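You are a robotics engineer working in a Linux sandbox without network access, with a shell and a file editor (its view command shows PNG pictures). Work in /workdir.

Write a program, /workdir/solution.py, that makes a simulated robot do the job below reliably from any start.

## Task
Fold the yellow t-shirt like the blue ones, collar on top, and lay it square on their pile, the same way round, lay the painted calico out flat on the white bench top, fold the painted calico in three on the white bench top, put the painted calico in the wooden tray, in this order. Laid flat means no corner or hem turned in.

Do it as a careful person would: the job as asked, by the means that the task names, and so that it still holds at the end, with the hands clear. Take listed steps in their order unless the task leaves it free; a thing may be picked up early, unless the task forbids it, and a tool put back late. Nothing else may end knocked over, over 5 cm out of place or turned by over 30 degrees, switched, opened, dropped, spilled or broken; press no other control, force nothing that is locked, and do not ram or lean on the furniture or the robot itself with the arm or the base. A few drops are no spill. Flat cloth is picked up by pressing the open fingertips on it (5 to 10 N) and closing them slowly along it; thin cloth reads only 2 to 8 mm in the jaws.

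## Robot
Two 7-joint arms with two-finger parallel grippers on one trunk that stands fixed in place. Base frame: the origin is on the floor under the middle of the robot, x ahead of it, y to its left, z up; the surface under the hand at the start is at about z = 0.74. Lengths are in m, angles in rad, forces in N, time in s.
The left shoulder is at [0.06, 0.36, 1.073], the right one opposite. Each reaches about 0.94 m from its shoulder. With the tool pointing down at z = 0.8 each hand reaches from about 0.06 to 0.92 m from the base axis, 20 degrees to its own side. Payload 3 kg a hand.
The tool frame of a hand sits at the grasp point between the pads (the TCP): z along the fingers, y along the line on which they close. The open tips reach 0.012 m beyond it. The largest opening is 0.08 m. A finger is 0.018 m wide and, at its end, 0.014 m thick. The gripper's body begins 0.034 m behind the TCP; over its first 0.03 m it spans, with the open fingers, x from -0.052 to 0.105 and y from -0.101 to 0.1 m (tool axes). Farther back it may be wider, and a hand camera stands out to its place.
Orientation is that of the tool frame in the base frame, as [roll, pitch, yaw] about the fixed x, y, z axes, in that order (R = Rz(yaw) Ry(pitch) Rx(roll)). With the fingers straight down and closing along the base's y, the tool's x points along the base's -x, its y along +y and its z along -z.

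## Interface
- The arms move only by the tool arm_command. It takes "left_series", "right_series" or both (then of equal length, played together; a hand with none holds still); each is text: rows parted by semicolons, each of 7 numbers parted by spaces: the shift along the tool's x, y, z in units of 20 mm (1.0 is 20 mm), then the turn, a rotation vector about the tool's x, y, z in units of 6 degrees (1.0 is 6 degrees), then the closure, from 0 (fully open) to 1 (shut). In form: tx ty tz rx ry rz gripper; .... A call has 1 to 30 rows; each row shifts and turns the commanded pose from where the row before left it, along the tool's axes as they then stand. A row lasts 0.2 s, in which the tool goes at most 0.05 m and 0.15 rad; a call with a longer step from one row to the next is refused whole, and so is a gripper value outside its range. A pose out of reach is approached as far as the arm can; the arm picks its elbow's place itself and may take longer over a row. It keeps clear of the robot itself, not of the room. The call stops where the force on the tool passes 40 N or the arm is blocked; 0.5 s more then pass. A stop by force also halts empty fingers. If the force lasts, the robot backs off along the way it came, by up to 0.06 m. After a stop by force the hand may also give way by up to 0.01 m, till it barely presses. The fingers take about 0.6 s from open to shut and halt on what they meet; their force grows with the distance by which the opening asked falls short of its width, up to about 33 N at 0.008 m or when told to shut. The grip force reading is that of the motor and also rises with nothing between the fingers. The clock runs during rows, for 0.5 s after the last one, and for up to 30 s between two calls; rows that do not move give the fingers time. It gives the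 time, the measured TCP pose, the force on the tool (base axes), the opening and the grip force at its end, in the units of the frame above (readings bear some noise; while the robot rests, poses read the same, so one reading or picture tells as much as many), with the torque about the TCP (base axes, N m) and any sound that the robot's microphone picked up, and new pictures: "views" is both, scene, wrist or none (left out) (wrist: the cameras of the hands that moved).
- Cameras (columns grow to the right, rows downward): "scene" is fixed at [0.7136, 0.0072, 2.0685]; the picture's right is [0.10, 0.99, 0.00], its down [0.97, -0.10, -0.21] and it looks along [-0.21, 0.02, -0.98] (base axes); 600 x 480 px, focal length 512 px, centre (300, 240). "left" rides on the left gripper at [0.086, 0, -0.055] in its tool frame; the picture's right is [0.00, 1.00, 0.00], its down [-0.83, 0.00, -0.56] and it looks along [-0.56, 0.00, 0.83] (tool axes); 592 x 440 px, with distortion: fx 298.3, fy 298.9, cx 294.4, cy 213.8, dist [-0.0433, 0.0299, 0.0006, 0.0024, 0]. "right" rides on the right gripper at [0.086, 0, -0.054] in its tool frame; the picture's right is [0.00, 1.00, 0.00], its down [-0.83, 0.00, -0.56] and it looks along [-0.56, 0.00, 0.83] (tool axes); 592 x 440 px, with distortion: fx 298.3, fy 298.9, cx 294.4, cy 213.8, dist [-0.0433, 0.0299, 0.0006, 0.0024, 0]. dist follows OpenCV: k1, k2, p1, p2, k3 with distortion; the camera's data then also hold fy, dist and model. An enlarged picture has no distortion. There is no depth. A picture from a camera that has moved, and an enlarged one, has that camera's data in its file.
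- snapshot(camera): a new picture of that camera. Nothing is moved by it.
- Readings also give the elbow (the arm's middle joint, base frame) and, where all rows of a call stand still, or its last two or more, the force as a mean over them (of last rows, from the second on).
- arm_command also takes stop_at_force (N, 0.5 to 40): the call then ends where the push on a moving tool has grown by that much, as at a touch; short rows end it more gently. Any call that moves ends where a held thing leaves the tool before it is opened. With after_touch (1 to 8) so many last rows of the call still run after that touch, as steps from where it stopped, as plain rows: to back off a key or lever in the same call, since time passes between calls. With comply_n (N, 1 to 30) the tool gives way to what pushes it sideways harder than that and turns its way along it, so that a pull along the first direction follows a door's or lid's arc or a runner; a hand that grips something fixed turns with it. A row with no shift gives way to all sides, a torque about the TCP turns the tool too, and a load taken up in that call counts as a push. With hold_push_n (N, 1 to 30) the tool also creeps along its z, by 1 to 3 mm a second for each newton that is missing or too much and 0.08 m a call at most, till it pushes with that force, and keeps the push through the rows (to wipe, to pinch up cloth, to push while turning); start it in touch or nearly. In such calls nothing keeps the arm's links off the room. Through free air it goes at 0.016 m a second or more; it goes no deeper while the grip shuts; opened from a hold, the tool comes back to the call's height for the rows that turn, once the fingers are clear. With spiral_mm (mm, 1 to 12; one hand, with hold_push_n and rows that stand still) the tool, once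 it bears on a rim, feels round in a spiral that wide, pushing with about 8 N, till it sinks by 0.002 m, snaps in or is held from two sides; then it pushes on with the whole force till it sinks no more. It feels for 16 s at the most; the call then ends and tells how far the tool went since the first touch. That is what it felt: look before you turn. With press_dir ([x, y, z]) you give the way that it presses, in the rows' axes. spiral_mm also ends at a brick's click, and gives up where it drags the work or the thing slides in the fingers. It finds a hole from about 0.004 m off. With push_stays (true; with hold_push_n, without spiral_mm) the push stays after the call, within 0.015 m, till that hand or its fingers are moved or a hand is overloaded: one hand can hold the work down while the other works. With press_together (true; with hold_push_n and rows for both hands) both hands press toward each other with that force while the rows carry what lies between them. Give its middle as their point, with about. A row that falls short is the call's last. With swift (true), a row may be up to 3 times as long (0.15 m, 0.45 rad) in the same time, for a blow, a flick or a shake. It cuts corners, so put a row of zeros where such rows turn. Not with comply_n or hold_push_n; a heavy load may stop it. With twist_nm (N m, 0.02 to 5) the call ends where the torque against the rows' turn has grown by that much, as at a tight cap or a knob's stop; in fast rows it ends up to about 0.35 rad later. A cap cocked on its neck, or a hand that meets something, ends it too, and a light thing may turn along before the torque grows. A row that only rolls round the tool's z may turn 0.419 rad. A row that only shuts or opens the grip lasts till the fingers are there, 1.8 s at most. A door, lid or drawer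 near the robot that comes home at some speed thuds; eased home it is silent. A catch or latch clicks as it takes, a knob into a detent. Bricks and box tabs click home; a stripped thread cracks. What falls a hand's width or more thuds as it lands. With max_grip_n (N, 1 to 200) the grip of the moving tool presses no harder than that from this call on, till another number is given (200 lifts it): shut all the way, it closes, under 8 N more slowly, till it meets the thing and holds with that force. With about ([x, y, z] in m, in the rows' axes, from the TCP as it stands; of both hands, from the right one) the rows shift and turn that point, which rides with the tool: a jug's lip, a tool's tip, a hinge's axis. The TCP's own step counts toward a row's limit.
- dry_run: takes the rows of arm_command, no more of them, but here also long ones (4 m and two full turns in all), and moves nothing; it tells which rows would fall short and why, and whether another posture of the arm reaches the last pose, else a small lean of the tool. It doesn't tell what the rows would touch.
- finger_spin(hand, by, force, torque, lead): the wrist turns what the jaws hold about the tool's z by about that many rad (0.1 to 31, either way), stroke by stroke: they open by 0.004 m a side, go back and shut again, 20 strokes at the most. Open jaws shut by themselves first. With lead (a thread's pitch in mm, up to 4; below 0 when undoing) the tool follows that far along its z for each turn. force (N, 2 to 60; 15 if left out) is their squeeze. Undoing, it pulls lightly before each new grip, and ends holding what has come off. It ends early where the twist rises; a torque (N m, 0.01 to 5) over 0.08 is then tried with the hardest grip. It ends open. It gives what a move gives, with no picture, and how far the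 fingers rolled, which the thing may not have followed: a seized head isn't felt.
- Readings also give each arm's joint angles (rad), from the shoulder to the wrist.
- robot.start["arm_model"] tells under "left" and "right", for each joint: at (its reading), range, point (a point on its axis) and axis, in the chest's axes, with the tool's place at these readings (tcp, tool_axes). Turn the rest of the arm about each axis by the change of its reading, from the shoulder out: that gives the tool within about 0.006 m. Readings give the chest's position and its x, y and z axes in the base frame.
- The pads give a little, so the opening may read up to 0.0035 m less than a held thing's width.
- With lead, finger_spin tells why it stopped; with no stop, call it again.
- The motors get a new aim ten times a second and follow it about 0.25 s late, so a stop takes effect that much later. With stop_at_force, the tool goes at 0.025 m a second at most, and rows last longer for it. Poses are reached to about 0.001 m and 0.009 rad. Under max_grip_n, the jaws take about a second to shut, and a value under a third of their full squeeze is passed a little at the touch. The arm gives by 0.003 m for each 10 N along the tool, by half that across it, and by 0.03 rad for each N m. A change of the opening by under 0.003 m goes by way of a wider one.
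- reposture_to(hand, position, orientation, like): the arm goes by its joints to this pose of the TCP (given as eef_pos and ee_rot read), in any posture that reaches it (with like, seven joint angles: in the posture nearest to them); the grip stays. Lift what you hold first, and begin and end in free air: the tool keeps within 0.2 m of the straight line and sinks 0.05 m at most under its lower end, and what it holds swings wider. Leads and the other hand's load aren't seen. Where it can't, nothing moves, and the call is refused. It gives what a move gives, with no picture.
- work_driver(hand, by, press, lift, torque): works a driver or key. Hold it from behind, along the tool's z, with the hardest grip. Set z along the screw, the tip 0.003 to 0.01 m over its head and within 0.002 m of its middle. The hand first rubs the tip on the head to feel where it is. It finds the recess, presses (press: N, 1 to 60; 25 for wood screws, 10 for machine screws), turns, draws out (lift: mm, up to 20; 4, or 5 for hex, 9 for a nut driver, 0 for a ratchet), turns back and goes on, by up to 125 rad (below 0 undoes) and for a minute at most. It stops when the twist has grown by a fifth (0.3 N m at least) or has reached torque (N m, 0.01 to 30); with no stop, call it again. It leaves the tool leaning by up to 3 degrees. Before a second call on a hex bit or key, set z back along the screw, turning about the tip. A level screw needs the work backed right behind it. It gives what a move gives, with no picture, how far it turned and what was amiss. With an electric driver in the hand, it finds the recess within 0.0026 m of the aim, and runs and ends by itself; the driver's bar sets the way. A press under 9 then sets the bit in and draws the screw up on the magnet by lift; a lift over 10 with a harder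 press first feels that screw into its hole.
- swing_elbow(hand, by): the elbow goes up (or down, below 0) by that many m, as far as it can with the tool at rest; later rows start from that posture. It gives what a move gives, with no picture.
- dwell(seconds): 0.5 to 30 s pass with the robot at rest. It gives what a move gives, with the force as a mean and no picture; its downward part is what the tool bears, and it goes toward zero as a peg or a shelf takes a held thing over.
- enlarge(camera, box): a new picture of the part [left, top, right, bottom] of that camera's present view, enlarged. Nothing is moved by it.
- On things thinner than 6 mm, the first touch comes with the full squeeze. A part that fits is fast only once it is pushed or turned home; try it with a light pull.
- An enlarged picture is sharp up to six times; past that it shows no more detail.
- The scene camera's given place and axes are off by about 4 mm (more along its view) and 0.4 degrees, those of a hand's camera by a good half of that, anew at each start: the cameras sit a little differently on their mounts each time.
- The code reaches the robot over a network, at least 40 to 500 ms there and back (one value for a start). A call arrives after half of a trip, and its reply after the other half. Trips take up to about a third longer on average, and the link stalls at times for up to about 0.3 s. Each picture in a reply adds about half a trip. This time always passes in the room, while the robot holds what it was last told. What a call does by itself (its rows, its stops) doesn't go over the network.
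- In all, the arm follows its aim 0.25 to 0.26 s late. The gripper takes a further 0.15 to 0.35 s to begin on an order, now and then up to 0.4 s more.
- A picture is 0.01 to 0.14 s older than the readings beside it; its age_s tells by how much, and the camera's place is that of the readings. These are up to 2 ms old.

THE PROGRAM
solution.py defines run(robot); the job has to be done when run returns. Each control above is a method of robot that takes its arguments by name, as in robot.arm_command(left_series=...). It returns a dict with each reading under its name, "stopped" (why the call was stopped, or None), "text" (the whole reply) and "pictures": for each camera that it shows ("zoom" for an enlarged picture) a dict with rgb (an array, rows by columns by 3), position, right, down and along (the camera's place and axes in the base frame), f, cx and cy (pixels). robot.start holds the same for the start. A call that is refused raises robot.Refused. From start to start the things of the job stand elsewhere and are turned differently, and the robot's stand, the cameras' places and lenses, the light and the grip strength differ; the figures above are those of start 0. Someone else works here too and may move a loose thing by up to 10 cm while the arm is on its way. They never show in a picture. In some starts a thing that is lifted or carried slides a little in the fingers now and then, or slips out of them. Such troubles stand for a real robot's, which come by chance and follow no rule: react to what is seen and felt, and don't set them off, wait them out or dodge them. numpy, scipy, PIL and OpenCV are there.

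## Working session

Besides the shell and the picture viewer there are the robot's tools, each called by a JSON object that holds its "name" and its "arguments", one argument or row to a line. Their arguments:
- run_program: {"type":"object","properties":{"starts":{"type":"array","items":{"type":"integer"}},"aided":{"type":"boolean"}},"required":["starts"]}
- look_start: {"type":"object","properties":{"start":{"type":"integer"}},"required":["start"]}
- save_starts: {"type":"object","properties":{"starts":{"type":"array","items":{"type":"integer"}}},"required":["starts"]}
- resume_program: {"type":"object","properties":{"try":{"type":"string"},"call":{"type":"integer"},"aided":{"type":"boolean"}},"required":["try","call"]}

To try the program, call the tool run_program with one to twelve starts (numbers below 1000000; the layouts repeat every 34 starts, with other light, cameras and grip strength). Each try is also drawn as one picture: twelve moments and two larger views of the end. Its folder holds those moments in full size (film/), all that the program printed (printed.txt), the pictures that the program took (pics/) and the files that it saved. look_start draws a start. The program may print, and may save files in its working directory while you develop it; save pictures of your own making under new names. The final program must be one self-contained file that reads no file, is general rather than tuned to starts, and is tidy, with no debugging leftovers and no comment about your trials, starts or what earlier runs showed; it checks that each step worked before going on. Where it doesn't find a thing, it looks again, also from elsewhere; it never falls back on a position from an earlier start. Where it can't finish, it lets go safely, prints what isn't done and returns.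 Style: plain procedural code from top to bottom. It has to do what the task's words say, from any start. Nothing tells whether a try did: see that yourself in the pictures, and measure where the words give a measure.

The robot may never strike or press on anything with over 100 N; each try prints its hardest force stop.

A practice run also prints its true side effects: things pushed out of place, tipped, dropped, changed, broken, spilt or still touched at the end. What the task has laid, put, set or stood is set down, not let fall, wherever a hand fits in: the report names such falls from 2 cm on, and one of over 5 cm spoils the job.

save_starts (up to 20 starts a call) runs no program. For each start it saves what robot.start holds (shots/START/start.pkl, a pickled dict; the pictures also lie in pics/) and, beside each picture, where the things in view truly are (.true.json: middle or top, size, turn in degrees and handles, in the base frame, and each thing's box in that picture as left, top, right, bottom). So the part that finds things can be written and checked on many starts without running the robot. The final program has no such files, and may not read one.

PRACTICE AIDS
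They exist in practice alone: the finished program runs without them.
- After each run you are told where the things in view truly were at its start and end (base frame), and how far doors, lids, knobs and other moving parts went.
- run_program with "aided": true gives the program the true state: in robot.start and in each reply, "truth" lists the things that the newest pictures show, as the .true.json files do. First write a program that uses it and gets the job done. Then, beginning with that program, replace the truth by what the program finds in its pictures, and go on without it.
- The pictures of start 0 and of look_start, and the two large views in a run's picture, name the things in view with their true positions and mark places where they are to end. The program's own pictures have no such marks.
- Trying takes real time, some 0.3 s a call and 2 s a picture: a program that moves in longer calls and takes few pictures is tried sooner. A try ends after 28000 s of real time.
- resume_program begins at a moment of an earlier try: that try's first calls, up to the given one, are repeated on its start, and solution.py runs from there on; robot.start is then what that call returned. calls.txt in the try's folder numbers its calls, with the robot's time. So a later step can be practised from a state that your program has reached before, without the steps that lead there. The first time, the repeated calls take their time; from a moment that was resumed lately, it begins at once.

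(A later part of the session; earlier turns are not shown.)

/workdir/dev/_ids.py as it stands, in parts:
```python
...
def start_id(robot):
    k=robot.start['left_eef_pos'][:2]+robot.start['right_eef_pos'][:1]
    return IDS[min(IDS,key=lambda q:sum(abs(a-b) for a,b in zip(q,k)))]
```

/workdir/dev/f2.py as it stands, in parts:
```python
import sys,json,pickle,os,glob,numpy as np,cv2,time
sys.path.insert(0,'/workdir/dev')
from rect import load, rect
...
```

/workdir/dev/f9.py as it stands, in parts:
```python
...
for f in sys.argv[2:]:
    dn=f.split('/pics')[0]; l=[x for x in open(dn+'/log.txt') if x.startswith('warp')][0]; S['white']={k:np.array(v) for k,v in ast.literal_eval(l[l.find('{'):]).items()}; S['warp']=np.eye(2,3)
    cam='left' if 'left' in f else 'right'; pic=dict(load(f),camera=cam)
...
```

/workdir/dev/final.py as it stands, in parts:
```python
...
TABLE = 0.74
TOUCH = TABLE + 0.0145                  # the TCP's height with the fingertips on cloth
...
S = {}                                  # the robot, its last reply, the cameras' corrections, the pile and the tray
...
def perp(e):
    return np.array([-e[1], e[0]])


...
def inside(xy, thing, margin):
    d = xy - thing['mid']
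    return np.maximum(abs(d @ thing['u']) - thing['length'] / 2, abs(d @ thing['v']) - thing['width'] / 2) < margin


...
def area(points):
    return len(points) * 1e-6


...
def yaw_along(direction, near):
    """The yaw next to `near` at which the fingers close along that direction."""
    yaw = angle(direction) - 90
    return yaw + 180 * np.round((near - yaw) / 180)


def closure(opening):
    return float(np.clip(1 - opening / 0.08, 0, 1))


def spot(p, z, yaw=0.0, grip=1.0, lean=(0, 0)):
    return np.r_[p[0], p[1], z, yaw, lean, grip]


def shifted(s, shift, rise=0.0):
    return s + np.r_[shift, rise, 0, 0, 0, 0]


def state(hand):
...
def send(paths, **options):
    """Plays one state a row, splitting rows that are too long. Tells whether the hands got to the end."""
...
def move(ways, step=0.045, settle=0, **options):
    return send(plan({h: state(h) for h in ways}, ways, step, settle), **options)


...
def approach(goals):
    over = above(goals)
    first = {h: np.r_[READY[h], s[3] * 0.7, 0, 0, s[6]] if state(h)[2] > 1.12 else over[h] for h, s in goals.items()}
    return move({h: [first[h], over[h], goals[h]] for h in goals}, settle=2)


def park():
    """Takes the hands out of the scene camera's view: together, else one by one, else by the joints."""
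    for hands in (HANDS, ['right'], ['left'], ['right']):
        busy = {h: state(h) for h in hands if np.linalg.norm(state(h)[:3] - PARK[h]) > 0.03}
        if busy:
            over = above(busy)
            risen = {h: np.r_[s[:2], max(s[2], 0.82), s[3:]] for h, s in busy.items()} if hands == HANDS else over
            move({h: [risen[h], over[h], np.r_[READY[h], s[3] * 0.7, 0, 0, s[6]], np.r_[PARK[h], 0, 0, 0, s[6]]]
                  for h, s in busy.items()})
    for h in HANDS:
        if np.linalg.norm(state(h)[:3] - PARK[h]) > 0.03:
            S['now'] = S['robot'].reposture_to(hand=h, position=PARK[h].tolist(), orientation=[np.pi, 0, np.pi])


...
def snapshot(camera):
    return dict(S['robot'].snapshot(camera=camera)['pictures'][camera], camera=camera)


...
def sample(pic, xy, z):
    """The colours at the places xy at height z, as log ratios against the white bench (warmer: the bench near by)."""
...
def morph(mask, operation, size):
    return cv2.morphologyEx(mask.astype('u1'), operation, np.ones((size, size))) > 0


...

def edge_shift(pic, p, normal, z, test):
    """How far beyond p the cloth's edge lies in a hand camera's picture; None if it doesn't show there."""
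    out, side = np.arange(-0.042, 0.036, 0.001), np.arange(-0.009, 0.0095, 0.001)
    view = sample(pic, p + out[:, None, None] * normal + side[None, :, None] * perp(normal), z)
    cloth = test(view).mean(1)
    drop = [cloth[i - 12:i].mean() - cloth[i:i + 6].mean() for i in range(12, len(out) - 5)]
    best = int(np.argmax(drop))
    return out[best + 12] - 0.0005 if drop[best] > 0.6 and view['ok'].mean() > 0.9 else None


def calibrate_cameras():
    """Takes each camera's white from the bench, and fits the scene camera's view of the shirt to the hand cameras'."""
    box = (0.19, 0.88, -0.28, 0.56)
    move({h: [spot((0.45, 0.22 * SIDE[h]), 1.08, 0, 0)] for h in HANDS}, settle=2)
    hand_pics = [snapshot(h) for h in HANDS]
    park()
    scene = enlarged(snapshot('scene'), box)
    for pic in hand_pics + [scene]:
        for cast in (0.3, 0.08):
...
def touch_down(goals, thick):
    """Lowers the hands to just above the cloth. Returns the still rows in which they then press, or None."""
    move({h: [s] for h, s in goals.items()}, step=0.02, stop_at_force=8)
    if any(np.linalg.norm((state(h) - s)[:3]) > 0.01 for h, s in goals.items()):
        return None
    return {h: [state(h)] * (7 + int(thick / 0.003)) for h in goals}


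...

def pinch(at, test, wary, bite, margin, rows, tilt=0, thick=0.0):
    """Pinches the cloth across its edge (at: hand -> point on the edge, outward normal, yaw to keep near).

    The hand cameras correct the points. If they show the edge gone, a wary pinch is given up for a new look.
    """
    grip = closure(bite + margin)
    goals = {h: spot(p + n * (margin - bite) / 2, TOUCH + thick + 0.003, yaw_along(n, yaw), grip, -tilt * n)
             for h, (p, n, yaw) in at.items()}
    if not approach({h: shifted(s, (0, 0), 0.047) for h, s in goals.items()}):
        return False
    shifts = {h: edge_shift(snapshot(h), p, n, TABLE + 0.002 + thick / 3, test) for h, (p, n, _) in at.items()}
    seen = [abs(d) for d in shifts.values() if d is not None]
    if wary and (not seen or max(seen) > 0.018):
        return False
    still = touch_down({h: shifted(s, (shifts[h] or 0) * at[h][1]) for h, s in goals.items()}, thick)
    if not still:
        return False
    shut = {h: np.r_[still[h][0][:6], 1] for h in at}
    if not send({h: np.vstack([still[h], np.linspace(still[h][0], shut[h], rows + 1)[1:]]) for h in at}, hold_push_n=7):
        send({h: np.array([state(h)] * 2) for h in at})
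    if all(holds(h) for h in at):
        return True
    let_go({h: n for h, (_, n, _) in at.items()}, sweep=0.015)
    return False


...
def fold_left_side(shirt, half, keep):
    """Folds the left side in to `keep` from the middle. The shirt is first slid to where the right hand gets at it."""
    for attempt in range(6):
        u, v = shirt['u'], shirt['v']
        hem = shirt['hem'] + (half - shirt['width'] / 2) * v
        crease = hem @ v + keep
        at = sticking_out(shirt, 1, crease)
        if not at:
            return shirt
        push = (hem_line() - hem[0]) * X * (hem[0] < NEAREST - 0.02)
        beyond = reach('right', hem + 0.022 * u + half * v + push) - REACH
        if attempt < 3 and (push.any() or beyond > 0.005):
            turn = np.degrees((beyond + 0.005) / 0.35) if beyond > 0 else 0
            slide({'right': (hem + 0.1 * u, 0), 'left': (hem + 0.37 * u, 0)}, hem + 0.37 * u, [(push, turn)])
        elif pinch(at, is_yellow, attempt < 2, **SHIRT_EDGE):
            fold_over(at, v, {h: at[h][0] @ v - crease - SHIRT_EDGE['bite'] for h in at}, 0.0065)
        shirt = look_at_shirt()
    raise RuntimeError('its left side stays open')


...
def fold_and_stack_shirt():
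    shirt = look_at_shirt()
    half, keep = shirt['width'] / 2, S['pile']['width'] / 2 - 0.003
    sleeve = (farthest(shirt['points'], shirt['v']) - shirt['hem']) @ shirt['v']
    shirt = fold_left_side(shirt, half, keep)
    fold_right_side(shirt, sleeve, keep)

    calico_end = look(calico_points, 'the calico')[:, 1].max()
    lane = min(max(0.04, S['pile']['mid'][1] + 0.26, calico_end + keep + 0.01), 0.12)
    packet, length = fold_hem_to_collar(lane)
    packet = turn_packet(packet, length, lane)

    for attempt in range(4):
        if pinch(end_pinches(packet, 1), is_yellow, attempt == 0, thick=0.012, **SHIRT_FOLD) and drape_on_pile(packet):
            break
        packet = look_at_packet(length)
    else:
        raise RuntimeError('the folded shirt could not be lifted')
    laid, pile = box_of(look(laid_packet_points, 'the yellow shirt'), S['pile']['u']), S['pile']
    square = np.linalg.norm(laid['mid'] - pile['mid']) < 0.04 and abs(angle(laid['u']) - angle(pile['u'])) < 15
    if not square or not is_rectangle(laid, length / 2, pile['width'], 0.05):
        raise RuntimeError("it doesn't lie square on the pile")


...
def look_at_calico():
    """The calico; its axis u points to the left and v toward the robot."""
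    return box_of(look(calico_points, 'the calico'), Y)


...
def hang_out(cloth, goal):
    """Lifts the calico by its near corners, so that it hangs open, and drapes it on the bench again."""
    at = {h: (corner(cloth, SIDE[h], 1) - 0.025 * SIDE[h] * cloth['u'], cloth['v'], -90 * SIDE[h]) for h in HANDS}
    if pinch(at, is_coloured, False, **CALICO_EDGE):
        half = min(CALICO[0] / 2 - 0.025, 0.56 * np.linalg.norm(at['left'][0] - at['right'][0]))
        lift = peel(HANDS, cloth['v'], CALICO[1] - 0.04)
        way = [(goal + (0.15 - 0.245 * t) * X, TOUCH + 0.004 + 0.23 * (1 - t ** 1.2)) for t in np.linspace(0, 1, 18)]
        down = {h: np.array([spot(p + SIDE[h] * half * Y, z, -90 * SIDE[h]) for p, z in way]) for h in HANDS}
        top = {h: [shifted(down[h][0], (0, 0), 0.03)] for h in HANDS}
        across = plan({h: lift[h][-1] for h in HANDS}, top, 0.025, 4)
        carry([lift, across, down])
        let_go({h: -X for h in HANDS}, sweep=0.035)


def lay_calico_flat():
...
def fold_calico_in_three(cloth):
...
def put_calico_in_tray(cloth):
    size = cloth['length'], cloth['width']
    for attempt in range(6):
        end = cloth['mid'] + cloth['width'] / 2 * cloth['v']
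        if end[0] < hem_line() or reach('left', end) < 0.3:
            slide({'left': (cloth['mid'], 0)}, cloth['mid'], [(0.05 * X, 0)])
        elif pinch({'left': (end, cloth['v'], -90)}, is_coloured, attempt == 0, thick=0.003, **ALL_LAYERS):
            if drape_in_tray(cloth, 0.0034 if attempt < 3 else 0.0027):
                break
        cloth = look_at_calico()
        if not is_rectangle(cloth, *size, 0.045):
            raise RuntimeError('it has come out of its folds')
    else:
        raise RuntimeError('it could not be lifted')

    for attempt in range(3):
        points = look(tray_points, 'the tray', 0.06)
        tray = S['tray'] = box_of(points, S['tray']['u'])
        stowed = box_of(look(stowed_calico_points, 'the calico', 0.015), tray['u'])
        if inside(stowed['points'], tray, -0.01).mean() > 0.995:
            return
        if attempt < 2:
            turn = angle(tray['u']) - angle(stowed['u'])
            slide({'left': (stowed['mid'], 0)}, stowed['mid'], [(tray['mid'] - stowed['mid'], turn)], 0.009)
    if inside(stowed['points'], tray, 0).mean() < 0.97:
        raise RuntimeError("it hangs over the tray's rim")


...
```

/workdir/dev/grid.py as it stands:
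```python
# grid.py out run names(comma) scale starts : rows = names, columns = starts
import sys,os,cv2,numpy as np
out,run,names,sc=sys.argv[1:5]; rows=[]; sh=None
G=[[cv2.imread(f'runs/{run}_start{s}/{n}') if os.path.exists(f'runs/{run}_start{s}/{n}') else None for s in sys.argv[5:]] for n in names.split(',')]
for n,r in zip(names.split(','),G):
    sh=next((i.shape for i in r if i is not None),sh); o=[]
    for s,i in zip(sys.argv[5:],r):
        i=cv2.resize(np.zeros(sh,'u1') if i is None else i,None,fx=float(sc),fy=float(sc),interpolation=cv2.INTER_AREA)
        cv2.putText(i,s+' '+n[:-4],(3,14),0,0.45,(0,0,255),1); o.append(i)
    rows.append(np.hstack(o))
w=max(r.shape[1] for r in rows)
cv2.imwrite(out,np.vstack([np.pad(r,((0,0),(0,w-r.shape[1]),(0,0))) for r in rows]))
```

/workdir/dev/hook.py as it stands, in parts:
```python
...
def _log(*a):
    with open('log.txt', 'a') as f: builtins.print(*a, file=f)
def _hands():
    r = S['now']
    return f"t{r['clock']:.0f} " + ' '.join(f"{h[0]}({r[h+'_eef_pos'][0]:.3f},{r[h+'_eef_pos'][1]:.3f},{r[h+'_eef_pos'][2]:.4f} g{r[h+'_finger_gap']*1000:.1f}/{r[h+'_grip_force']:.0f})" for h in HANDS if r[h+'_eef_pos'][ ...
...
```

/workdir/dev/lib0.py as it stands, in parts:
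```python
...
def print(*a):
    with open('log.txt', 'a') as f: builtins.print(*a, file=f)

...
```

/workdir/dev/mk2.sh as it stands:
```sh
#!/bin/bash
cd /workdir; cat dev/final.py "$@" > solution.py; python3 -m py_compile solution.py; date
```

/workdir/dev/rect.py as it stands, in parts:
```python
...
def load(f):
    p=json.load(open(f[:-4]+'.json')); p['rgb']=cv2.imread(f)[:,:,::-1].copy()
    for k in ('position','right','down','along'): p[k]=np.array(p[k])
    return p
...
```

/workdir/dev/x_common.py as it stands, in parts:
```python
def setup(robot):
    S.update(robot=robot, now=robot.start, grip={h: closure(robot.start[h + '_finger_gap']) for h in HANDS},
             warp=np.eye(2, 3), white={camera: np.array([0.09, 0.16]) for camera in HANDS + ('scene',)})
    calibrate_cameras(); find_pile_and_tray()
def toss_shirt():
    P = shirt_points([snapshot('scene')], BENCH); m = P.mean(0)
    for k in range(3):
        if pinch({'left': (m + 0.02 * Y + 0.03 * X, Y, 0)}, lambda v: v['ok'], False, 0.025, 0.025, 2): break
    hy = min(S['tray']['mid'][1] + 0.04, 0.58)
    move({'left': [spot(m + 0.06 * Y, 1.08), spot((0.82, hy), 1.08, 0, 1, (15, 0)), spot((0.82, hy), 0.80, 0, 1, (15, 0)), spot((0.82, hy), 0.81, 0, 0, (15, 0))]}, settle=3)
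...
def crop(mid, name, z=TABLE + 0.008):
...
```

View /workdir/v1.png

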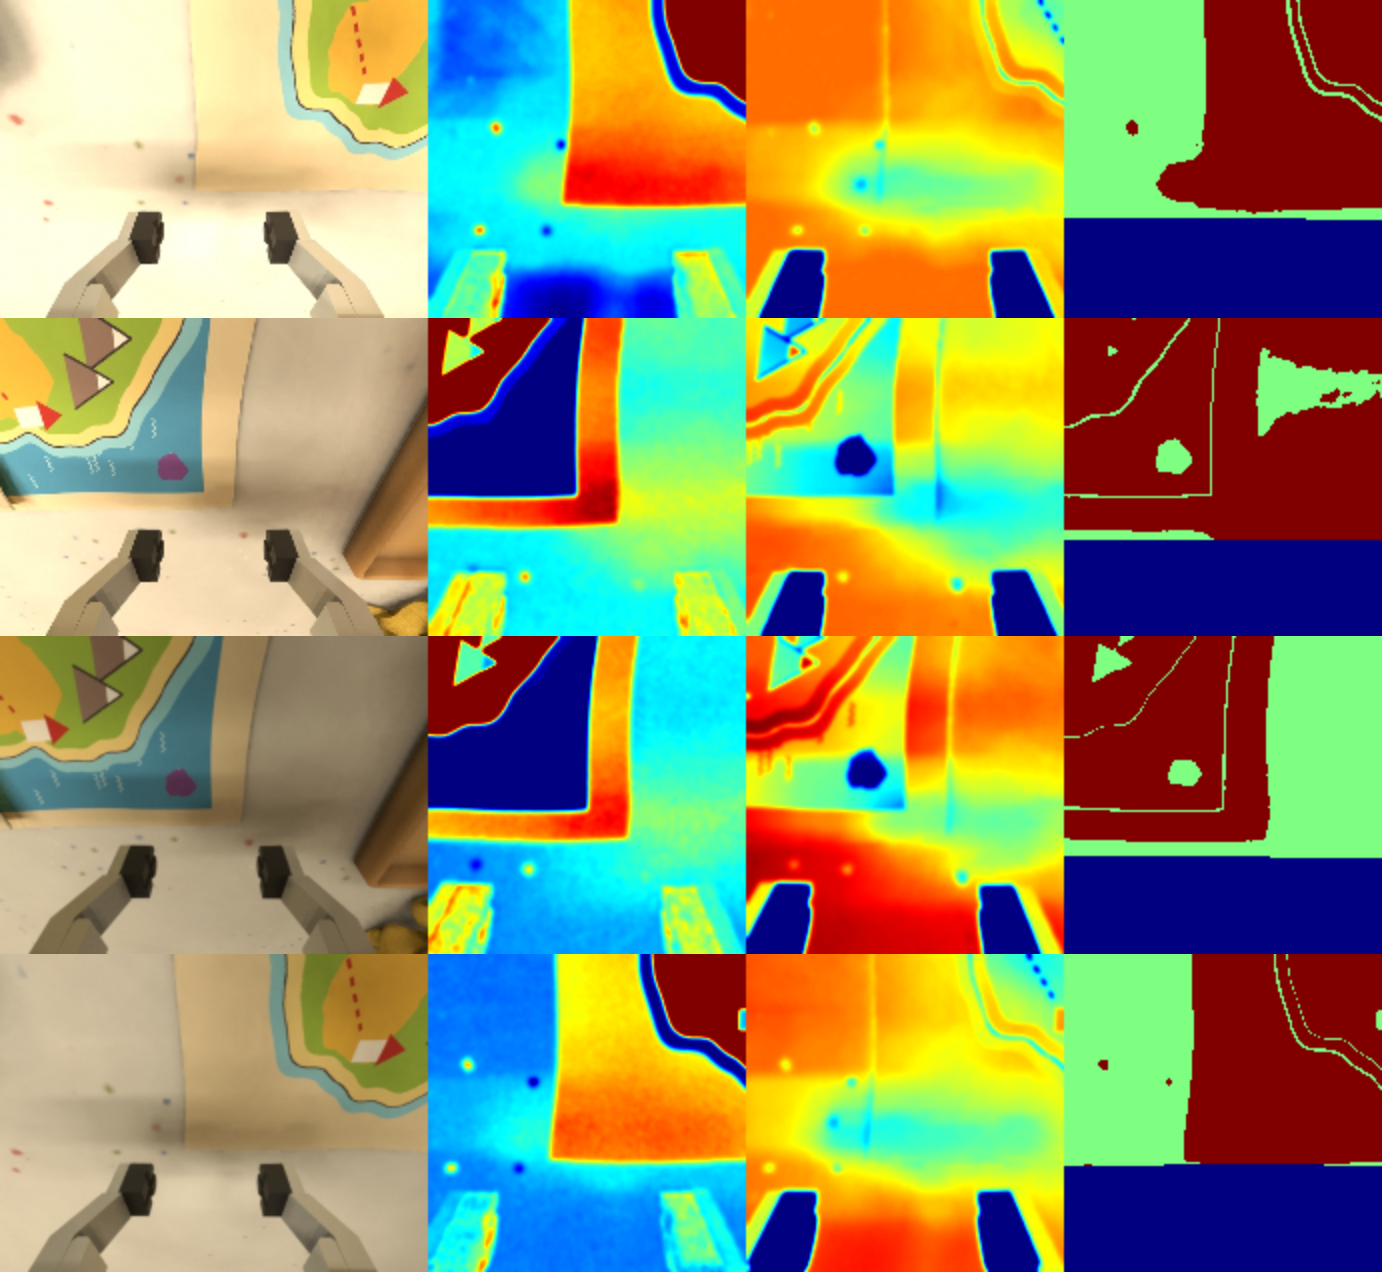

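```bash
cd /workdir && python3 - <<'E'
s=open('dev/final.py').read()
def rep(a,b,n=1):
    global s
    assert s.count(a)==n,(a,s.count(a))
    s=s.replace(a,b)
a=s.index('def edge_shift'); b=s.index('def calibrate_cameras')
s=s[:a]+'''def edge_shift(pic, p, normal, z):
    """How far beyond p a hand camera shows the step from warm cloth to white bench; None if it shows none there."""
    out, side = np.arange(-0.042, 0.036, 0.001), np.arange(-0.009, 0.0095, 0.001)
    view = sample(pic, p + out[:, None, None] * normal + side[None, :, None] * perp(normal), z)
    warm, red = np.median(view['warm'], axis=1), np.median(view['red'], axis=1)
    drops = np.zeros(len(out))
    for i in range(6, len(out) - 9):
        drop, beyond = warm[i - 5:i].mean() - warm[i:i + 5].mean(), slice(i + 3, i + 9)
        if -0.12 < warm[beyond].min() and warm[beyond].max() < 0.16 + 0.2 * drop and abs(red[beyond]).max() < 0.15:
            drops[i] = drop
    return out[np.argmax(drops)] - 0.0005 if drops.max() > 0.055 and view['ok'].mean() > 0.9 else None


'''+s[b:]
rep("def pinch(at, test, wary,","def pinch(at, wary,")
rep("""    shifts = {h: edge_shift(snapshot(h), p, n, TABLE + 0.002 + thick / 3, test) for h, (p, n, _) in at.items()}
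    seen = [abs(d) for d in shifts.values() if d is not None]
    if wary and (not seen or max(seen) > 0.018):
        return False
    still = touch_down({h: shifted(s, (shifts[h] or 0) * at[h][1]) for h, s in goals.items()}, thick)
""","""    seen = {h: edge_shift(snapshot(h), p, n, TABLE + 0.002 + thick / 3) for h, (p, n, _) in at.items()}
    shifts = {h: d for h, d in seen.items() if d is not None and abs(d) < 0.018}
    if wary and not shifts:
        return False
    still = touch_down({h: shifted(s, shifts.get(h, 0) * at[h][1]) for h, s in goals.items()}, thick)
""")
s=s.replace("pinch(at, is_yellow, ","pinch(at, ").replace("pinch(at, is_coloured, ","pinch(at, ").replace("1), is_yellow, attempt","1), attempt").replace("-90)}, is_coloured, attempt","-90)}, attempt")
open('dev/final.py','w').write(s)
x=open('dev/x_common.py').read().replace("lambda v: v['ok'], False","False"); open('dev/x_common.py','w').write(x)
E
grep -n 'pinch(' dev/final.py
cat > dev/f10.py <<'E'
import sys; sys.path.insert(0,'/workdir/dev')
from f2 import *
import re,ast, final_017 as old
old.S=S
for dn in sorted(glob.glob('runs/021_*')):
    l=[x for x in open(dn+'/log.txt') if x.startswith('warp')][0]; S['white']={k:np.array(v) for k,v in ast.literal_eval(l[l.find('{'):]).items()}; S['warp']=np.eye(2,3)
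    o=[]
    for f in sorted(glob.glob(dn+'/pics/*left.png')+glob.glob(dn+'/pics/*right.png'))[5:]:
        cam='left' if 'left' in f else 'right'; pic=dict(load(f),camera=cam)
        y=np.array(pic['right']); z=.83*np.array(pic['along'])-.56*np.array(pic['down']); z/=np.linalg.norm(z); x=np.cross(y,z)
        tcp=np.array(pic['position'])-.086*x+.055*z
        if not .795<tcp[2]<.812 or z[2]>-0.999 and abs(y[1])>.7: continue
        if abs(y[1])>.7: n=y[:2]*np.sign(y[1])*(1 if tcp[1]>.15 else -1); p=tcp[:2]+n*.015
        else: n=-y[:2]*np.sign(y[0]); p=tcp[:2]+n*.0225
        r=lambda d: None if d is None else round(d*1000)
        o.append(f"{cam[0]}{r(old.edge_shift(pic,p,n,.742,is_coloured))}/{r(edge_shift(pic,p,n,.742))}/{r(edge_shift(pic,p-.035*n,n,.742))},{r(edge_shift(pic,p-.06*n,n,.742))},{r(edge_shift(pic,p+.06*n,n,.742))}")
    print(dn[9:],*o)
E
python3 dev/f10.py
```

```text
518:def pinch(at, wary, bite, margin, rows, tilt=0, thick=0.0):
632:        elif pinch(at, attempt < 2, **SHIRT_EDGE):
652:        elif pinch(at, attempt < 2, **SHIRT_EDGE):
678:        if pinch(at, attempt < 2, thick=0.004, **SHIRT_EDGE):
753:        if pinch(end_pinches(packet, 1), attempt == 0, thick=0.012, **SHIRT_FOLD) and drape_on_pile(packet):
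818:    if pinch(at, False, **CALICO_EDGE):
862:    elif pinch(at, wary, **CALICO_EDGE):
914:        elif pinch({'left': (end, cloth['v'], -90)}, attempt == 0, thick=0.003, **ALL_LAYERS):
start0 l5/5/None,None,None r-2/-3/None,None,None l-2/-2/None,None,None r-1/-2/None,None,None l0/-1/None,None,None
start11 l2/1/None,None,None r2/2/None,None,None l4/4/None,None,None r2/2/None,None,None l4/4/None,None,None
start18 l-2/-3/None,None,None r1/0/None,None,None l2/0/None,None,None r7/5/None,None,None l-4/-4/None,None,None
start20 l3/3/None,None,None r-1/-2/None,None,None l0/-1/None,None,None r9/6/None,None,None l-1/-2/None,None,None
start22 l1/0/None,None,None r0/-1/None,None,None lNone/3/None,None,None r3/1/None,None,None l0/0/None,None,None
start27 l0/-1/None,None,None r2/1/None,None,None lNone/1/None,None,None r3/1/None,None,None l4/3/None,None,None
start32 l-1/-2/None,None,None r-1/-1/None,None,None l5/4/None,None,None r5/3/None,None,None l-1/-1/None,None,None
start33 lNone/-3/None,None,None r0/-1/None,None,None lNone/4/None,None,None r0/-1/None,None,None lNone/2/None,None,None r-3/-4/None,None,None lNone/None/None,None,None r14/11/None,None,None l-2/-5/None,None,None
start4 l0/-1/None,None,None r4/3/None,None,None lNone/4/None,None,None r7/5/None,None,None l6/5/None,None,None
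start5 lNone/0/None,None,None r0/-1/None,None,None lNone/None/None,None,None r7/6/None,None,None l4/-11/24,None,None
start6 l-1/-1/None,None,None r-2/-3/None,None,None l2/1/None,None,None r8/5/None,None,None l3/3/None,None,None
start8 l4/3/None,None,None r0/-1/None,None,None lNone/2/None,None,None rNone/5/None,None,None l-1/-2/None,None,None
```

```bash
cd /workdir && cat > dev/f11.py <<'E'
import sys; sys.path.insert(0,'/workdir/dev')
from f2 import *
import re,ast
for dn in sys.argv[1:]:
    l=[x for x in open(dn+'/log.txt') if x.startswith('warp')][0]; S['white']={k:np.array(v) for k,v in ast.literal_eval(l[l.find('{'):]).items()}; S['warp']=np.eye(2,3)
    for f in sorted(glob.glob(dn+'/pics/*left.png')+glob.glob(dn+'/pics/*right.png'))[5:]:
        cam='left' if 'left' in f else 'right'; pic=dict(load(f),camera=cam)
        y=np.array(pic['right']); z=.83*np.array(pic['along'])-.56*np.array(pic['down']); z/=np.linalg.norm(z); x=np.cross(y,z)
        tcp=np.array(pic['position'])-.086*x+.055*z
        if not .795<tcp[2]<.812 or z[2]>-0.999 and abs(y[1])>.7: continue
        if abs(y[1])>.7: n=y[:2]*np.sign(y[1])*(1 if tcp[1]>.15 else -1); p=tcp[:2]+n*.015
        else: n=-y[:2]*np.sign(y[0]); p=tcp[:2]+n*.0225
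        out, side = np.arange(-0.042, 0.036, 0.001), np.arange(-0.009, 0.0095, 0.001)
        view = sample(pic, p + out[:, None, None] * n + side[None, :, None] * perp(n), .742)
        print(f[-13:-4],' '.join(f'{w*100:3.0f}' for w in np.median(view['warm'],axis=1)[18::2]),' red',' '.join(f'{w*100:2.0f}' for w in np.median(view['red'],axis=1)[34:66:8]))
E
python3 dev/f11.py runs/021_start5 runs/021_start33 runs/021_start20 runs/021_start6
```

```text
/044_left  22  23  23  23  23  23  23  22  22  23  22  21  14   8   8   8   8   8   7   7   7   7   7   6   6   6   6   5   5   5  red 21 17 14 13
045_right  21  21  21  22  21  21  21  22  22  22  21  15   8   6   6   6   6   5   5   5   5   5   5   4   4   4   4   3   3   3  red 11  5  4  2
/058_left -17 -17  -6  17  24  24  24  24  25  25  25  25  24  18  13  11  11  11  11  11  11  11  11  11  11  11  11  11  11  11  red 23 23 17 17
059_right -10 -10  -9  -9   0  17  21  21  21  21  21  21  21  21  19  11   7   6   7   7   7   7   6   7   7   7   6   7   7   7  red 11 11  4  3
/081_left  20  20  20  20  20  20  17   9   7   7   8   8   7   7   6   6   5   4   4   4   4   4   4   4   4   4   4   3   4   3  red 14 14 13 13
/046_left  24  24  24  23  24  24  23  24  24  23  17  10   9   9   9   8   9   8   8   8   7   7   6   6   6   6   5   5   5   5  red 18 12 11 11
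047_right  21  21  21  21  20  21  21  21  21  21  20  17   8   6   6   5   5   5   5   5   4   4   3   3   3   3   2   1   1   1  red 11  6  4  3
/054_left  23  23  23  23  23  23  23  23  23  23  23  23  23  23  15   9   8   8   8   7   7   6   6   6   6   5   6   5   5   5  red 18 18 12 11
055_right  21  20  21  20  20  21  21  21  20  21  20  15   7   5   6   5   5   5   5   4   4   4   3   3   3   2   2   1   1   1  red 10  6  4  3
/073_left  23  22  22  23  23  23  23  23  23  23  23  23  21  14   8   8   9   9   9   8   7   7   6   6   6   6   6   5   5   5  red 18 17 13 12
074_right  20  21  21  21  21  21  21  21  21  20  12   5   5   5   6   5   5   5   5   4   4   4   3   3   3   2   2   2   1   1  red 11  4  4  2
/086_left -17  -6  19  25  26  26  26  26  26  26  26  25  19  13  12  12  12  12  12  12  12  11  12  12  12  12  12  12  12  12  red 21 18 15 15
087_right -20 -17 -14 -19 -20 -20 -17   6  21  22  22  23  23  23  23  23  22  16   9   8   7   8   8   8   8   8   8   8   7   7  red 11 13 12  6
/110_left  21  21  21  21  21  21  22  23  23  19   9   6   6   6   6   6   6   6   5   5   5   5   5   5   5   5   5   5   5   5  red 18 12 12 11
/045_left  19  20  20  19  20  20  20  19  20  20  20  20  19  13   5   4   5   5   4   5   4   4   4   4   3   3   3   3   3   3  red  8  7  0  0
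046_right  19  19  19  19  19  19  19  19  19  19  17   9   4   4   4   4   4   4   4   4   4   4   3   3   3   2   2   2   2   2  red  8  3  2  1
/059_left   1  19  21  22  22  21  21  22  21  22  21  16   9   7   7   7   7   7   6   6   6   6   6   6   7   7   7   7   7   7  red 10  5  4  3
060_right -15 -17 -17 -17  -9  14  22  22  22  22  22  22  22  22  21  13   8   8   8   8   8   8   8   8   8   8   8   8   8   8  red 12 12  5  5
/082_left  17  17  17  17  17  17  17  17  17  17  17   8   2   2   2   1   2   1   1   1   1   1   0   1   0   0   0   0   0   0  red  7 -0  0 -0
/045_left  19  19  19  20  19  19  19  19  19  20  19  12   5   4   4   5   4   4   5   5   4   4   4   4   4   4   4   4   3   3  red  9  2  2  1
046_right  20  20  20  20  20  20  20  20  20  20  16   8   5   5   5   5   5   5   5   4   4   4   4   4   4   4   4   4   3   3  red 10  2  3  3
/059_left -20  -6  16  21  21  21  21  21  21  22  21  21  16   9   7   7   8   8   8   8   8   8   7   8   8   7   7   7   7   7  red 11  8  4  4
060_right -19 -21 -21 -19   0  19  21  21  21  21  21  21  21  21  18  10   7   7   7   8   8   8   8   8   8   8   8   9   9   9  red 10 10  3  3
/083_left  16  16  17  16  17  17  17  17  17  17  17  17  18  10   3   2   2   2   2   1   1   1   1   1   1   1   1   1   1   1  red  9 10  1  1
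```

```bash
cd /workdir && python3 - <<'E'
s=open('dev/final.py').read()
def rep(a,b,n=1):
    global s
    assert s.count(a)==n,(a,s.count(a))
    s=s.replace(a,b)
rep("abs(red[beyond]).max() < 0.15","abs(red[beyond]).max() < 0.25")
open('dev/final.py','w').write(s)
E
cat > dev/x3.py <<'E'

def RR(opening, lift, sweep):
    return opening, [(0,lift*.25+.0005),(0,lift*.5+.001),(0,lift*.75+.0015),(0,lift+.002),(.25*sweep,lift+.002),(.5*sweep,lift+.002),(.75*sweep,lift+.002),(sweep,lift+.004),(1.1*sweep,.025),(1.1*sweep,.06)]
R0 = (0.03, [(0,-.0015),(0,-.001),(0,-.0005),(0,.0),(.0116,.001),(.023,.002),(.035,.006),(.042,.025),(.042,.06)])
STARTS = [4, 5, 6, 8, 11, 18, 0, 32, 20, 22, 27, 33]
A, B, C, F = (.003, RR(.03,.005,.055)), (.003, RR(.018,.005,.05)), (.003, RR(.03,.008,.055)), (.009, R0)
VV = [F, A, F, B, A, C, B, C, F, B, A, F]
_fold0, _letgo0 = fold_over, let_go
def fold_over(at, normal, flaps, land, sweep=0.025, rows=14):
    global let_go
    if land != 0.006: return _fold0(at, normal, flaps, land, sweep, rows)
    more, (opening, way) = S['V']
    def let_go(ahead, sweep):
        base = {h: np.r_[state(h)[:2], TOUCH + land, state(h)[3:6], closure(opening)] for h in at}
        send({h: np.array([shifted(base[h], -normal * a, b) for a, b in way]) for h in at})
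    _fold0(at, normal, {h: f + more - 0.009 for h, f in flaps.items()}, land, sweep, rows)
    let_go = _letgo0
def run(robot):
    S['V'] = VV[STARTS.index(start_id(robot))]; _log('variant', S['V'][0], S['V'][1][0], S['V'][1][1][4])
    setup(robot); toss_shirt()
    cloth = fold_calico_in_three(lay_calico_flat())
    for j, h in enumerate((0.017, 0.014, 0.011, None)):
        view = crop(cloth['mid'], f'folded{j}')
        P = view['xy'][morph(inside(view['xy'], cloth, -0.004) & (view['red'] < -0.15), cv2.MORPH_OPEN, 3)]
        _log('painted', j, round(area(P) * 1e4, 1))
        if area(P) < 2e-4 or h is None: break
        u, v = cloth['u'], cloth['v']
        p = (np.percentile(P @ u, 95) + 0.04) * u + np.mean(P @ v) * v
        s = spot(p, TABLE + 0.012 + h, yaw_along(v, -90), 0)
        approach({'left': shifted(s, (0, 0), 0.03)})
        move({'left': [s, shifted(s, -0.1 * u), shifted(s, -0.11 * u, 0.03)]}, step=0.012); _log('stroke', h)
        cloth = look_at_calico()
    put_calico_in_tray(cloth)
    crop(S['tray']['mid'], 'tray')
    _log('end', _hands(), round(_time.time() - _t0))
E
bash dev/mk2.sh dev/hook.py dev/_ids.py dev/x_common.py dev/x3.py
```

```text
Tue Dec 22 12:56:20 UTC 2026
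```

{"name": "run_program", "arguments": {
  "starts": [4,5,6,8,11,18,0,32,20,22,27,33]
}}

```text
start 4: the program ran to its end; ended at 174 s after 69 calls; force stops 0; side effects: none; picture: runs/022_start4/film.png
truly, at the start (base frame, m): yellow t-shirt middle [0.512, 0.134, 0.742]; painted calico middle [0.712, -0.326, 0.741]; white bench top top [0.597, 0.1, 0.74], turned -90.0 degrees; calico tray top [0.467, 0.525, 0.745], turned 0.0 degrees; folded blue t-shirt middle [0.404, -0.272, 0.771], turned -86.0 degrees; folded blue t-shirt middle [0.404, -0.267, 0.75], turned -89.0 degrees; wooden tray middle [0.467, 0.525, 0.752], turned 0.0 degrees
truly, at the end (base frame, m): yellow t-shirt middle [0.826, 0.569, 0.767]; painted calico middle [0.469, 0.515, 0.75]; white bench top top [0.597, 0.1, 0.74], turned -90.0 degrees; calico tray top [0.467, 0.525, 0.745], turned 0.0 degrees

start 5: the program ran to its end; ended at 169 s after 69 calls; force stops 0; side effects: none; picture: runs/022_start5/film.png
truly, at the start (base frame, m): yellow t-shirt middle [0.516, 0.088, 0.742]; painted calico middle [0.699, -0.347, 0.741]; white bench top top [0.597, 0.05, 0.74], turned -90.0 degrees; calico tray top [0.467, 0.475, 0.745], turned 0.0 degrees; folded blue t-shirt middle [0.405, -0.328, 0.771], turned -88.0 degrees; folded blue t-shirt middle [0.404, -0.324, 0.75], turned -91.0 degrees; wooden tray middle [0.467, 0.475, 0.752], turned 0.0 degrees
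truly, at the end (base frame, m): yellow t-shirt middle [0.832, 0.495, 0.77]; painted calico middle [0.453, 0.471, 0.751]; white bench top top [0.597, 0.05, 0.74], turned -90.0 degrees; calico tray top [0.467, 0.475, 0.745], turned 0.0 degrees

start 6: the program ran to its end; ended at 160 s after 70 calls; force stops 0; side effects: none; picture: runs/022_start6/film.png
truly, at the start (base frame, m): yellow t-shirt middle [0.478, 0.12, 0.742]; painted calico middle [0.686, -0.32, 0.741]; white bench top top [0.547, 0.1, 0.74], turned -90.0 degrees; calico tray top [0.425, 0.549, 0.745], turned -165.0 degrees; folded blue t-shirt middle [0.353, -0.278, 0.771], turned -92.0 degrees; folded blue t-shirt middle [0.352, -0.277, 0.75], turned -95.0 degrees
truly, at the end (base frame, m): yellow t-shirt middle [0.821, 0.588, 0.769]; painted calico middle [0.428, 0.545, 0.75]; white bench top top [0.547, 0.1, 0.74], turned -90.0 degrees; calico tray top [0.425, 0.549, 0.745], turned -165.0 degrees

start 8: the program ran to its end; ended at 193 s after 70 calls; force stops 0; side effects: none; picture: runs/022_start8/film.png
truly, at the start (base frame, m): yellow t-shirt middle [0.588, 0.147, 0.742]; painted calico middle [0.767, -0.295, 0.741]; white bench top top [0.647, 0.1, 0.74], turned -90.0 degrees; calico tray top [0.517, 0.525, 0.745], turned 0.0 degrees; folded blue t-shirt middle [0.46, -0.263, 0.771], turned -86.0 degrees; folded blue t-shirt middle [0.461, -0.258, 0.75], turned -89.0 degrees
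truly, at the end (base frame, m): yellow t-shirt middle [0.82, 0.557, 0.769]; painted calico middle [0.502, 0.503, 0.752]; white bench top top [0.647, 0.1, 0.74], turned -90.0 degrees; calico tray top [0.517, 0.525, 0.745], turned 0.0 degrees

start 11: the program ran to its end; ended at 180 s after 69 calls; force stops 0; side effects: none; picture: runs/022_start11/film.png
truly, at the start (base frame, m): yellow t-shirt middle [0.566, 0.044, 0.742]; painted calico middle [0.754, -0.382, 0.741]; white bench top top [0.647, 0.0, 0.74], turned -90.0 degrees; calico tray top [0.517, 0.425, 0.745], turned 0.0 degrees; folded blue t-shirt middle [0.449, -0.383, 0.771], turned -90.0 degrees; folded blue t-shirt middle [0.448, -0.381, 0.75], turned -93.0 degrees
truly, at the end (base frame, m): yellow t-shirt middle [0.823, 0.459, 0.768]; painted calico middle [0.512, 0.427, 0.75]; white bench top top [0.647, 0.0, 0.74], turned -90.0 degrees; calico tray top [0.517, 0.425, 0.745], turned 0.0 degrees

start 18: the program ran to its end; ended at 173 s after 70 calls; force stops 0; side effects: none; picture: runs/022_start18/film.png
truly, at the start (base frame, m): yellow t-shirt middle [0.458, 0.136, 0.742]; painted calico middle [0.694, -0.327, 0.741]; white bench top top [0.547, 0.1, 0.74], turned -90.0 degrees; calico tray top [0.417, 0.525, 0.745], turned 0.0 degrees; folded blue t-shirt middle [0.357, -0.261, 0.771], turned -89.0 degrees; folded blue t-shirt middle [0.356, -0.258, 0.75], turned -91.0 degrees; wooden tray middle [0.417, 0.525, 0.752], turned 0.0 degrees
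truly, at the end (base frame, m): yellow t-shirt middle [0.822, 0.562, 0.772]; painted calico middle [0.408, 0.519, 0.75]; white bench top top [0.547, 0.1, 0.74], turned -90.0 degrees; calico tray top [0.417, 0.525, 0.745], turned 0.0 degrees

start 0: the program ran to its end; ended at 175 s after 71 calls; force stops 0; side effects: none; picture: runs/022_start0/film.png
truly, at the start (base frame, m): yellow t-shirt middle [0.478, 0.02, 0.742]; painted calico middle [0.676, -0.444, 0.741]; white bench top top [0.547, 0.0, 0.74], turned -90.0 degrees; calico tray top [0.384, 0.477, 0.745], turned -3.0 degrees; folded blue t-shirt middle [0.354, -0.372, 0.771], turned -93.0 degrees; folded blue t-shirt middle [0.353, -0.371, 0.75], turned -95.0 degrees
truly, at the end (base frame, m): yellow t-shirt middle [0.823, 0.516, 0.769]; painted calico middle [0.376, 0.479, 0.75]; white bench top top [0.547, 0.0, 0.74], turned -90.0 degrees; calico tray top [0.384, 0.477, 0.745], turned -3.0 degrees

start 32: the program ran to its end; ended at 176 s after 69 calls; force stops 0; side effects: none; picture: runs/022_start32/film.png
truly, at the start (base frame, m): yellow t-shirt middle [0.562, 0.145, 0.742]; painted calico middle [0.753, -0.316, 0.741]; white bench top top [0.647, 0.1, 0.74], turned -90.0 degrees; calico tray top [0.517, 0.525, 0.745], turned 0.0 degrees; folded blue t-shirt middle [0.459, -0.234, 0.771], turned -91.0 degrees; folded blue t-shirt middle [0.457, -0.233, 0.75], turned -94.0 degrees; wooden tray middle [0.517, 0.525, 0.752], turned 0.0 degrees
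truly, at the end (base frame, m): yellow t-shirt middle [0.82, 0.555, 0.764]; painted calico middle [0.516, 0.521, 0.75]; white bench top top [0.647, 0.1, 0.74], turned -90.0 degrees; calico tray top [0.517, 0.525, 0.745], turned 0.0 degrees

start 20: the program ran to its end; ended at 181 s after 77 calls; force stops 0; side effects: none; picture: runs/022_start20/film.png
truly, at the start (base frame, m): yellow t-shirt middle [0.443, 0.133, 0.742]; painted calico middle [0.65, -0.325, 0.741]; white bench top top [0.547, 0.1, 0.74], turned -90.0 degrees; calico tray top [0.417, 0.525, 0.745], turned 0.0 degrees; folded blue t-shirt middle [0.353, -0.249, 0.771], turned -85.0 degrees; folded blue t-shirt middle [0.354, -0.243, 0.75], turned -88.0 degrees; wooden tray middle [0.417, 0.525, 0.752], turned 0.0 degrees
truly, at the end (base frame, m): yellow t-shirt middle [0.82, 0.558, 0.768]; painted calico middle [0.415, 0.525, 0.75]; white bench top top [0.547, 0.1, 0.74], turned -90.0 degrees; calico tray top [0.417, 0.525, 0.745], turned 0.0 degrees

start 22: the program ran to its end; ended at 183 s after 70 calls; force stops 0; side effects: none; picture: runs/022_start22/film.png
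truly, at the start (base frame, m): yellow t-shirt middle [0.581, 0.032, 0.742]; painted calico middle [0.702, -0.435, 0.741]; white bench top top [0.597, 0.0, 0.74], turned -90.0 degrees; calico tray top [0.467, 0.425, 0.745], turned 0.0 degrees; folded blue t-shirt middle [0.401, -0.366, 0.771], turned -92.0 degrees; folded blue t-shirt middle [0.4, -0.365, 0.75], turned -95.0 degrees; wooden tray middle [0.467, 0.425, 0.752], turned 0.0 degrees
truly, at the end (base frame, m): yellow t-shirt middle [0.823, 0.445, 0.768]; painted calico middle [0.461, 0.419, 0.75]; white bench top top [0.597, 0.0, 0.74], turned -90.0 degrees; calico tray top [0.467, 0.425, 0.745], turned 0.0 degrees

start 27: the program ran to its end; ended at 168 s after 69 calls; force stops 0; side effects: none; picture: runs/022_start27/film.png
truly, at the start (base frame, m): yellow t-shirt middle [0.521, 0.085, 0.742]; painted calico middle [0.716, -0.336, 0.741]; white bench top top [0.597, 0.05, 0.74], turned -90.0 degrees; calico tray top [0.467, 0.475, 0.745], turned 0.0 degrees; folded blue t-shirt middle [0.405, -0.313, 0.771], turned -89.0 degrees; folded blue t-shirt middle [0.403, -0.31, 0.75], turned -91.0 degrees; wooden tray middle [0.467, 0.475, 0.752], turned 0.0 degrees
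truly, at the end (base frame, m): yellow t-shirt middle [0.826, 0.516, 0.768]; painted calico middle [0.478, 0.469, 0.75]; white bench top top [0.597, 0.05, 0.74], turned -90.0 degrees; calico tray top [0.467, 0.475, 0.745], turned 0.0 degrees

start 33: the program ran to its end; ended at 218 s after 77 calls; force stops 0; side effects: none; picture: runs/022_start33/film.png
truly, at the start (base frame, m): yellow t-shirt middle [0.561, 0.131, 0.742]; painted calico middle [0.766, -0.333, 0.741]; white bench top top [0.647, 0.1, 0.74], turned -90.0 degrees; calico tray top [0.517, 0.525, 0.745], turned 0.0 degrees; folded blue t-shirt middle [0.455, -0.263, 0.771], turned -89.0 degrees; folded blue t-shirt middle [0.453, -0.26, 0.75], turned -91.0 degrees; wooden tray middle [0.517, 0.525, 0.752], turned 0.0 degrees
truly, at the end (base frame, m): yellow t-shirt middle [0.818, 0.564, 0.769]; painted calico middle [0.515, 0.522, 0.75]; white bench top top [0.647, 0.1, 0.74], turned -90.0 degrees; calico tray top [0.517, 0.525, 0.745], turned 0.0 degrees
```

```bash
cd /workdir; for s in 4 6 20 33 5 11 27 8 0 22 18 32; do echo == $s $(grep -E 'variant|painted|stroke|^edge' runs/022_start$s/log.txt); grep '^!' runs/022_start$s/log.txt | cut -c1-150; done; python3 dev/grid.py v1.png 022 folded0.png,folded1.png,tray.png 0.58 4 6 20 33 5 11 27 8 0 22 18 32
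```

```text
== 4 variant 0.009 0.03 (0.0116, 0.001) edge l None edge l -1 edge r 1 edge l 3 edge r 0 painted 0 0.0 edge l 0
== 6 variant 0.009 0.03 (0.0116, 0.001) edge l None edge l 1 edge r 1 edge l 3 edge r 5 painted 0 0.0 edge l -1
== 20 variant 0.009 0.03 (0.0116, 0.001) edge l None edge l 5 edge r -2 edge l 2 edge r 3 painted 0 14.0 stroke 0.017 painted 1 0.0 edge l 2
== 33 variant 0.009 0.03 (0.0116, 0.001) edge l None edge l 1 edge r -2 edge l 2 edge r 6 painted 0 12.9 stroke 0.017 painted 1 0.0 edge l 0
== 5 variant 0.003 0.03 (0.01375, 0.007) edge l None edge l -1 edge r 0 edge l 2 edge r 3 painted 0 0.0 edge l -7
== 11 variant 0.003 0.03 (0.01375, 0.007) edge l None edge l 0 edge r 0 edge l 4 edge r 2 painted 0 0.0 edge l -2
== 27 variant 0.003 0.03 (0.01375, 0.007) edge l None edge l 0 edge r 1 edge l 2 edge r 2 painted 0 0.0 edge l 3
== 8 variant 0.003 0.018 (0.0125, 0.007) edge l None edge l 0 edge r -3 edge l 3 edge r 6 painted 0 0.0 edge l -2
== 0 variant 0.003 0.018 (0.0125, 0.007) edge l None edge l 1 edge r 3 edge l 1 edge r 0 painted 0 0.0 edge l -3
== 22 variant 0.003 0.018 (0.0125, 0.007) edge l None edge l -1 edge r 4 edge l 4 edge r 1 painted 0 0.0 edge l -2
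== 18 variant 0.003 0.03 (0.01375, 0.01) edge l None edge l 0 edge r -1 edge l 3 edge r 3 painted 0 0.0 edge l -2
== 32 variant 0.003 0.03 (0.01375, 0.01) edge l None edge l 0 edge r 3 edge l 4 edge r 2 painted 0 0.0 edge l 0
```

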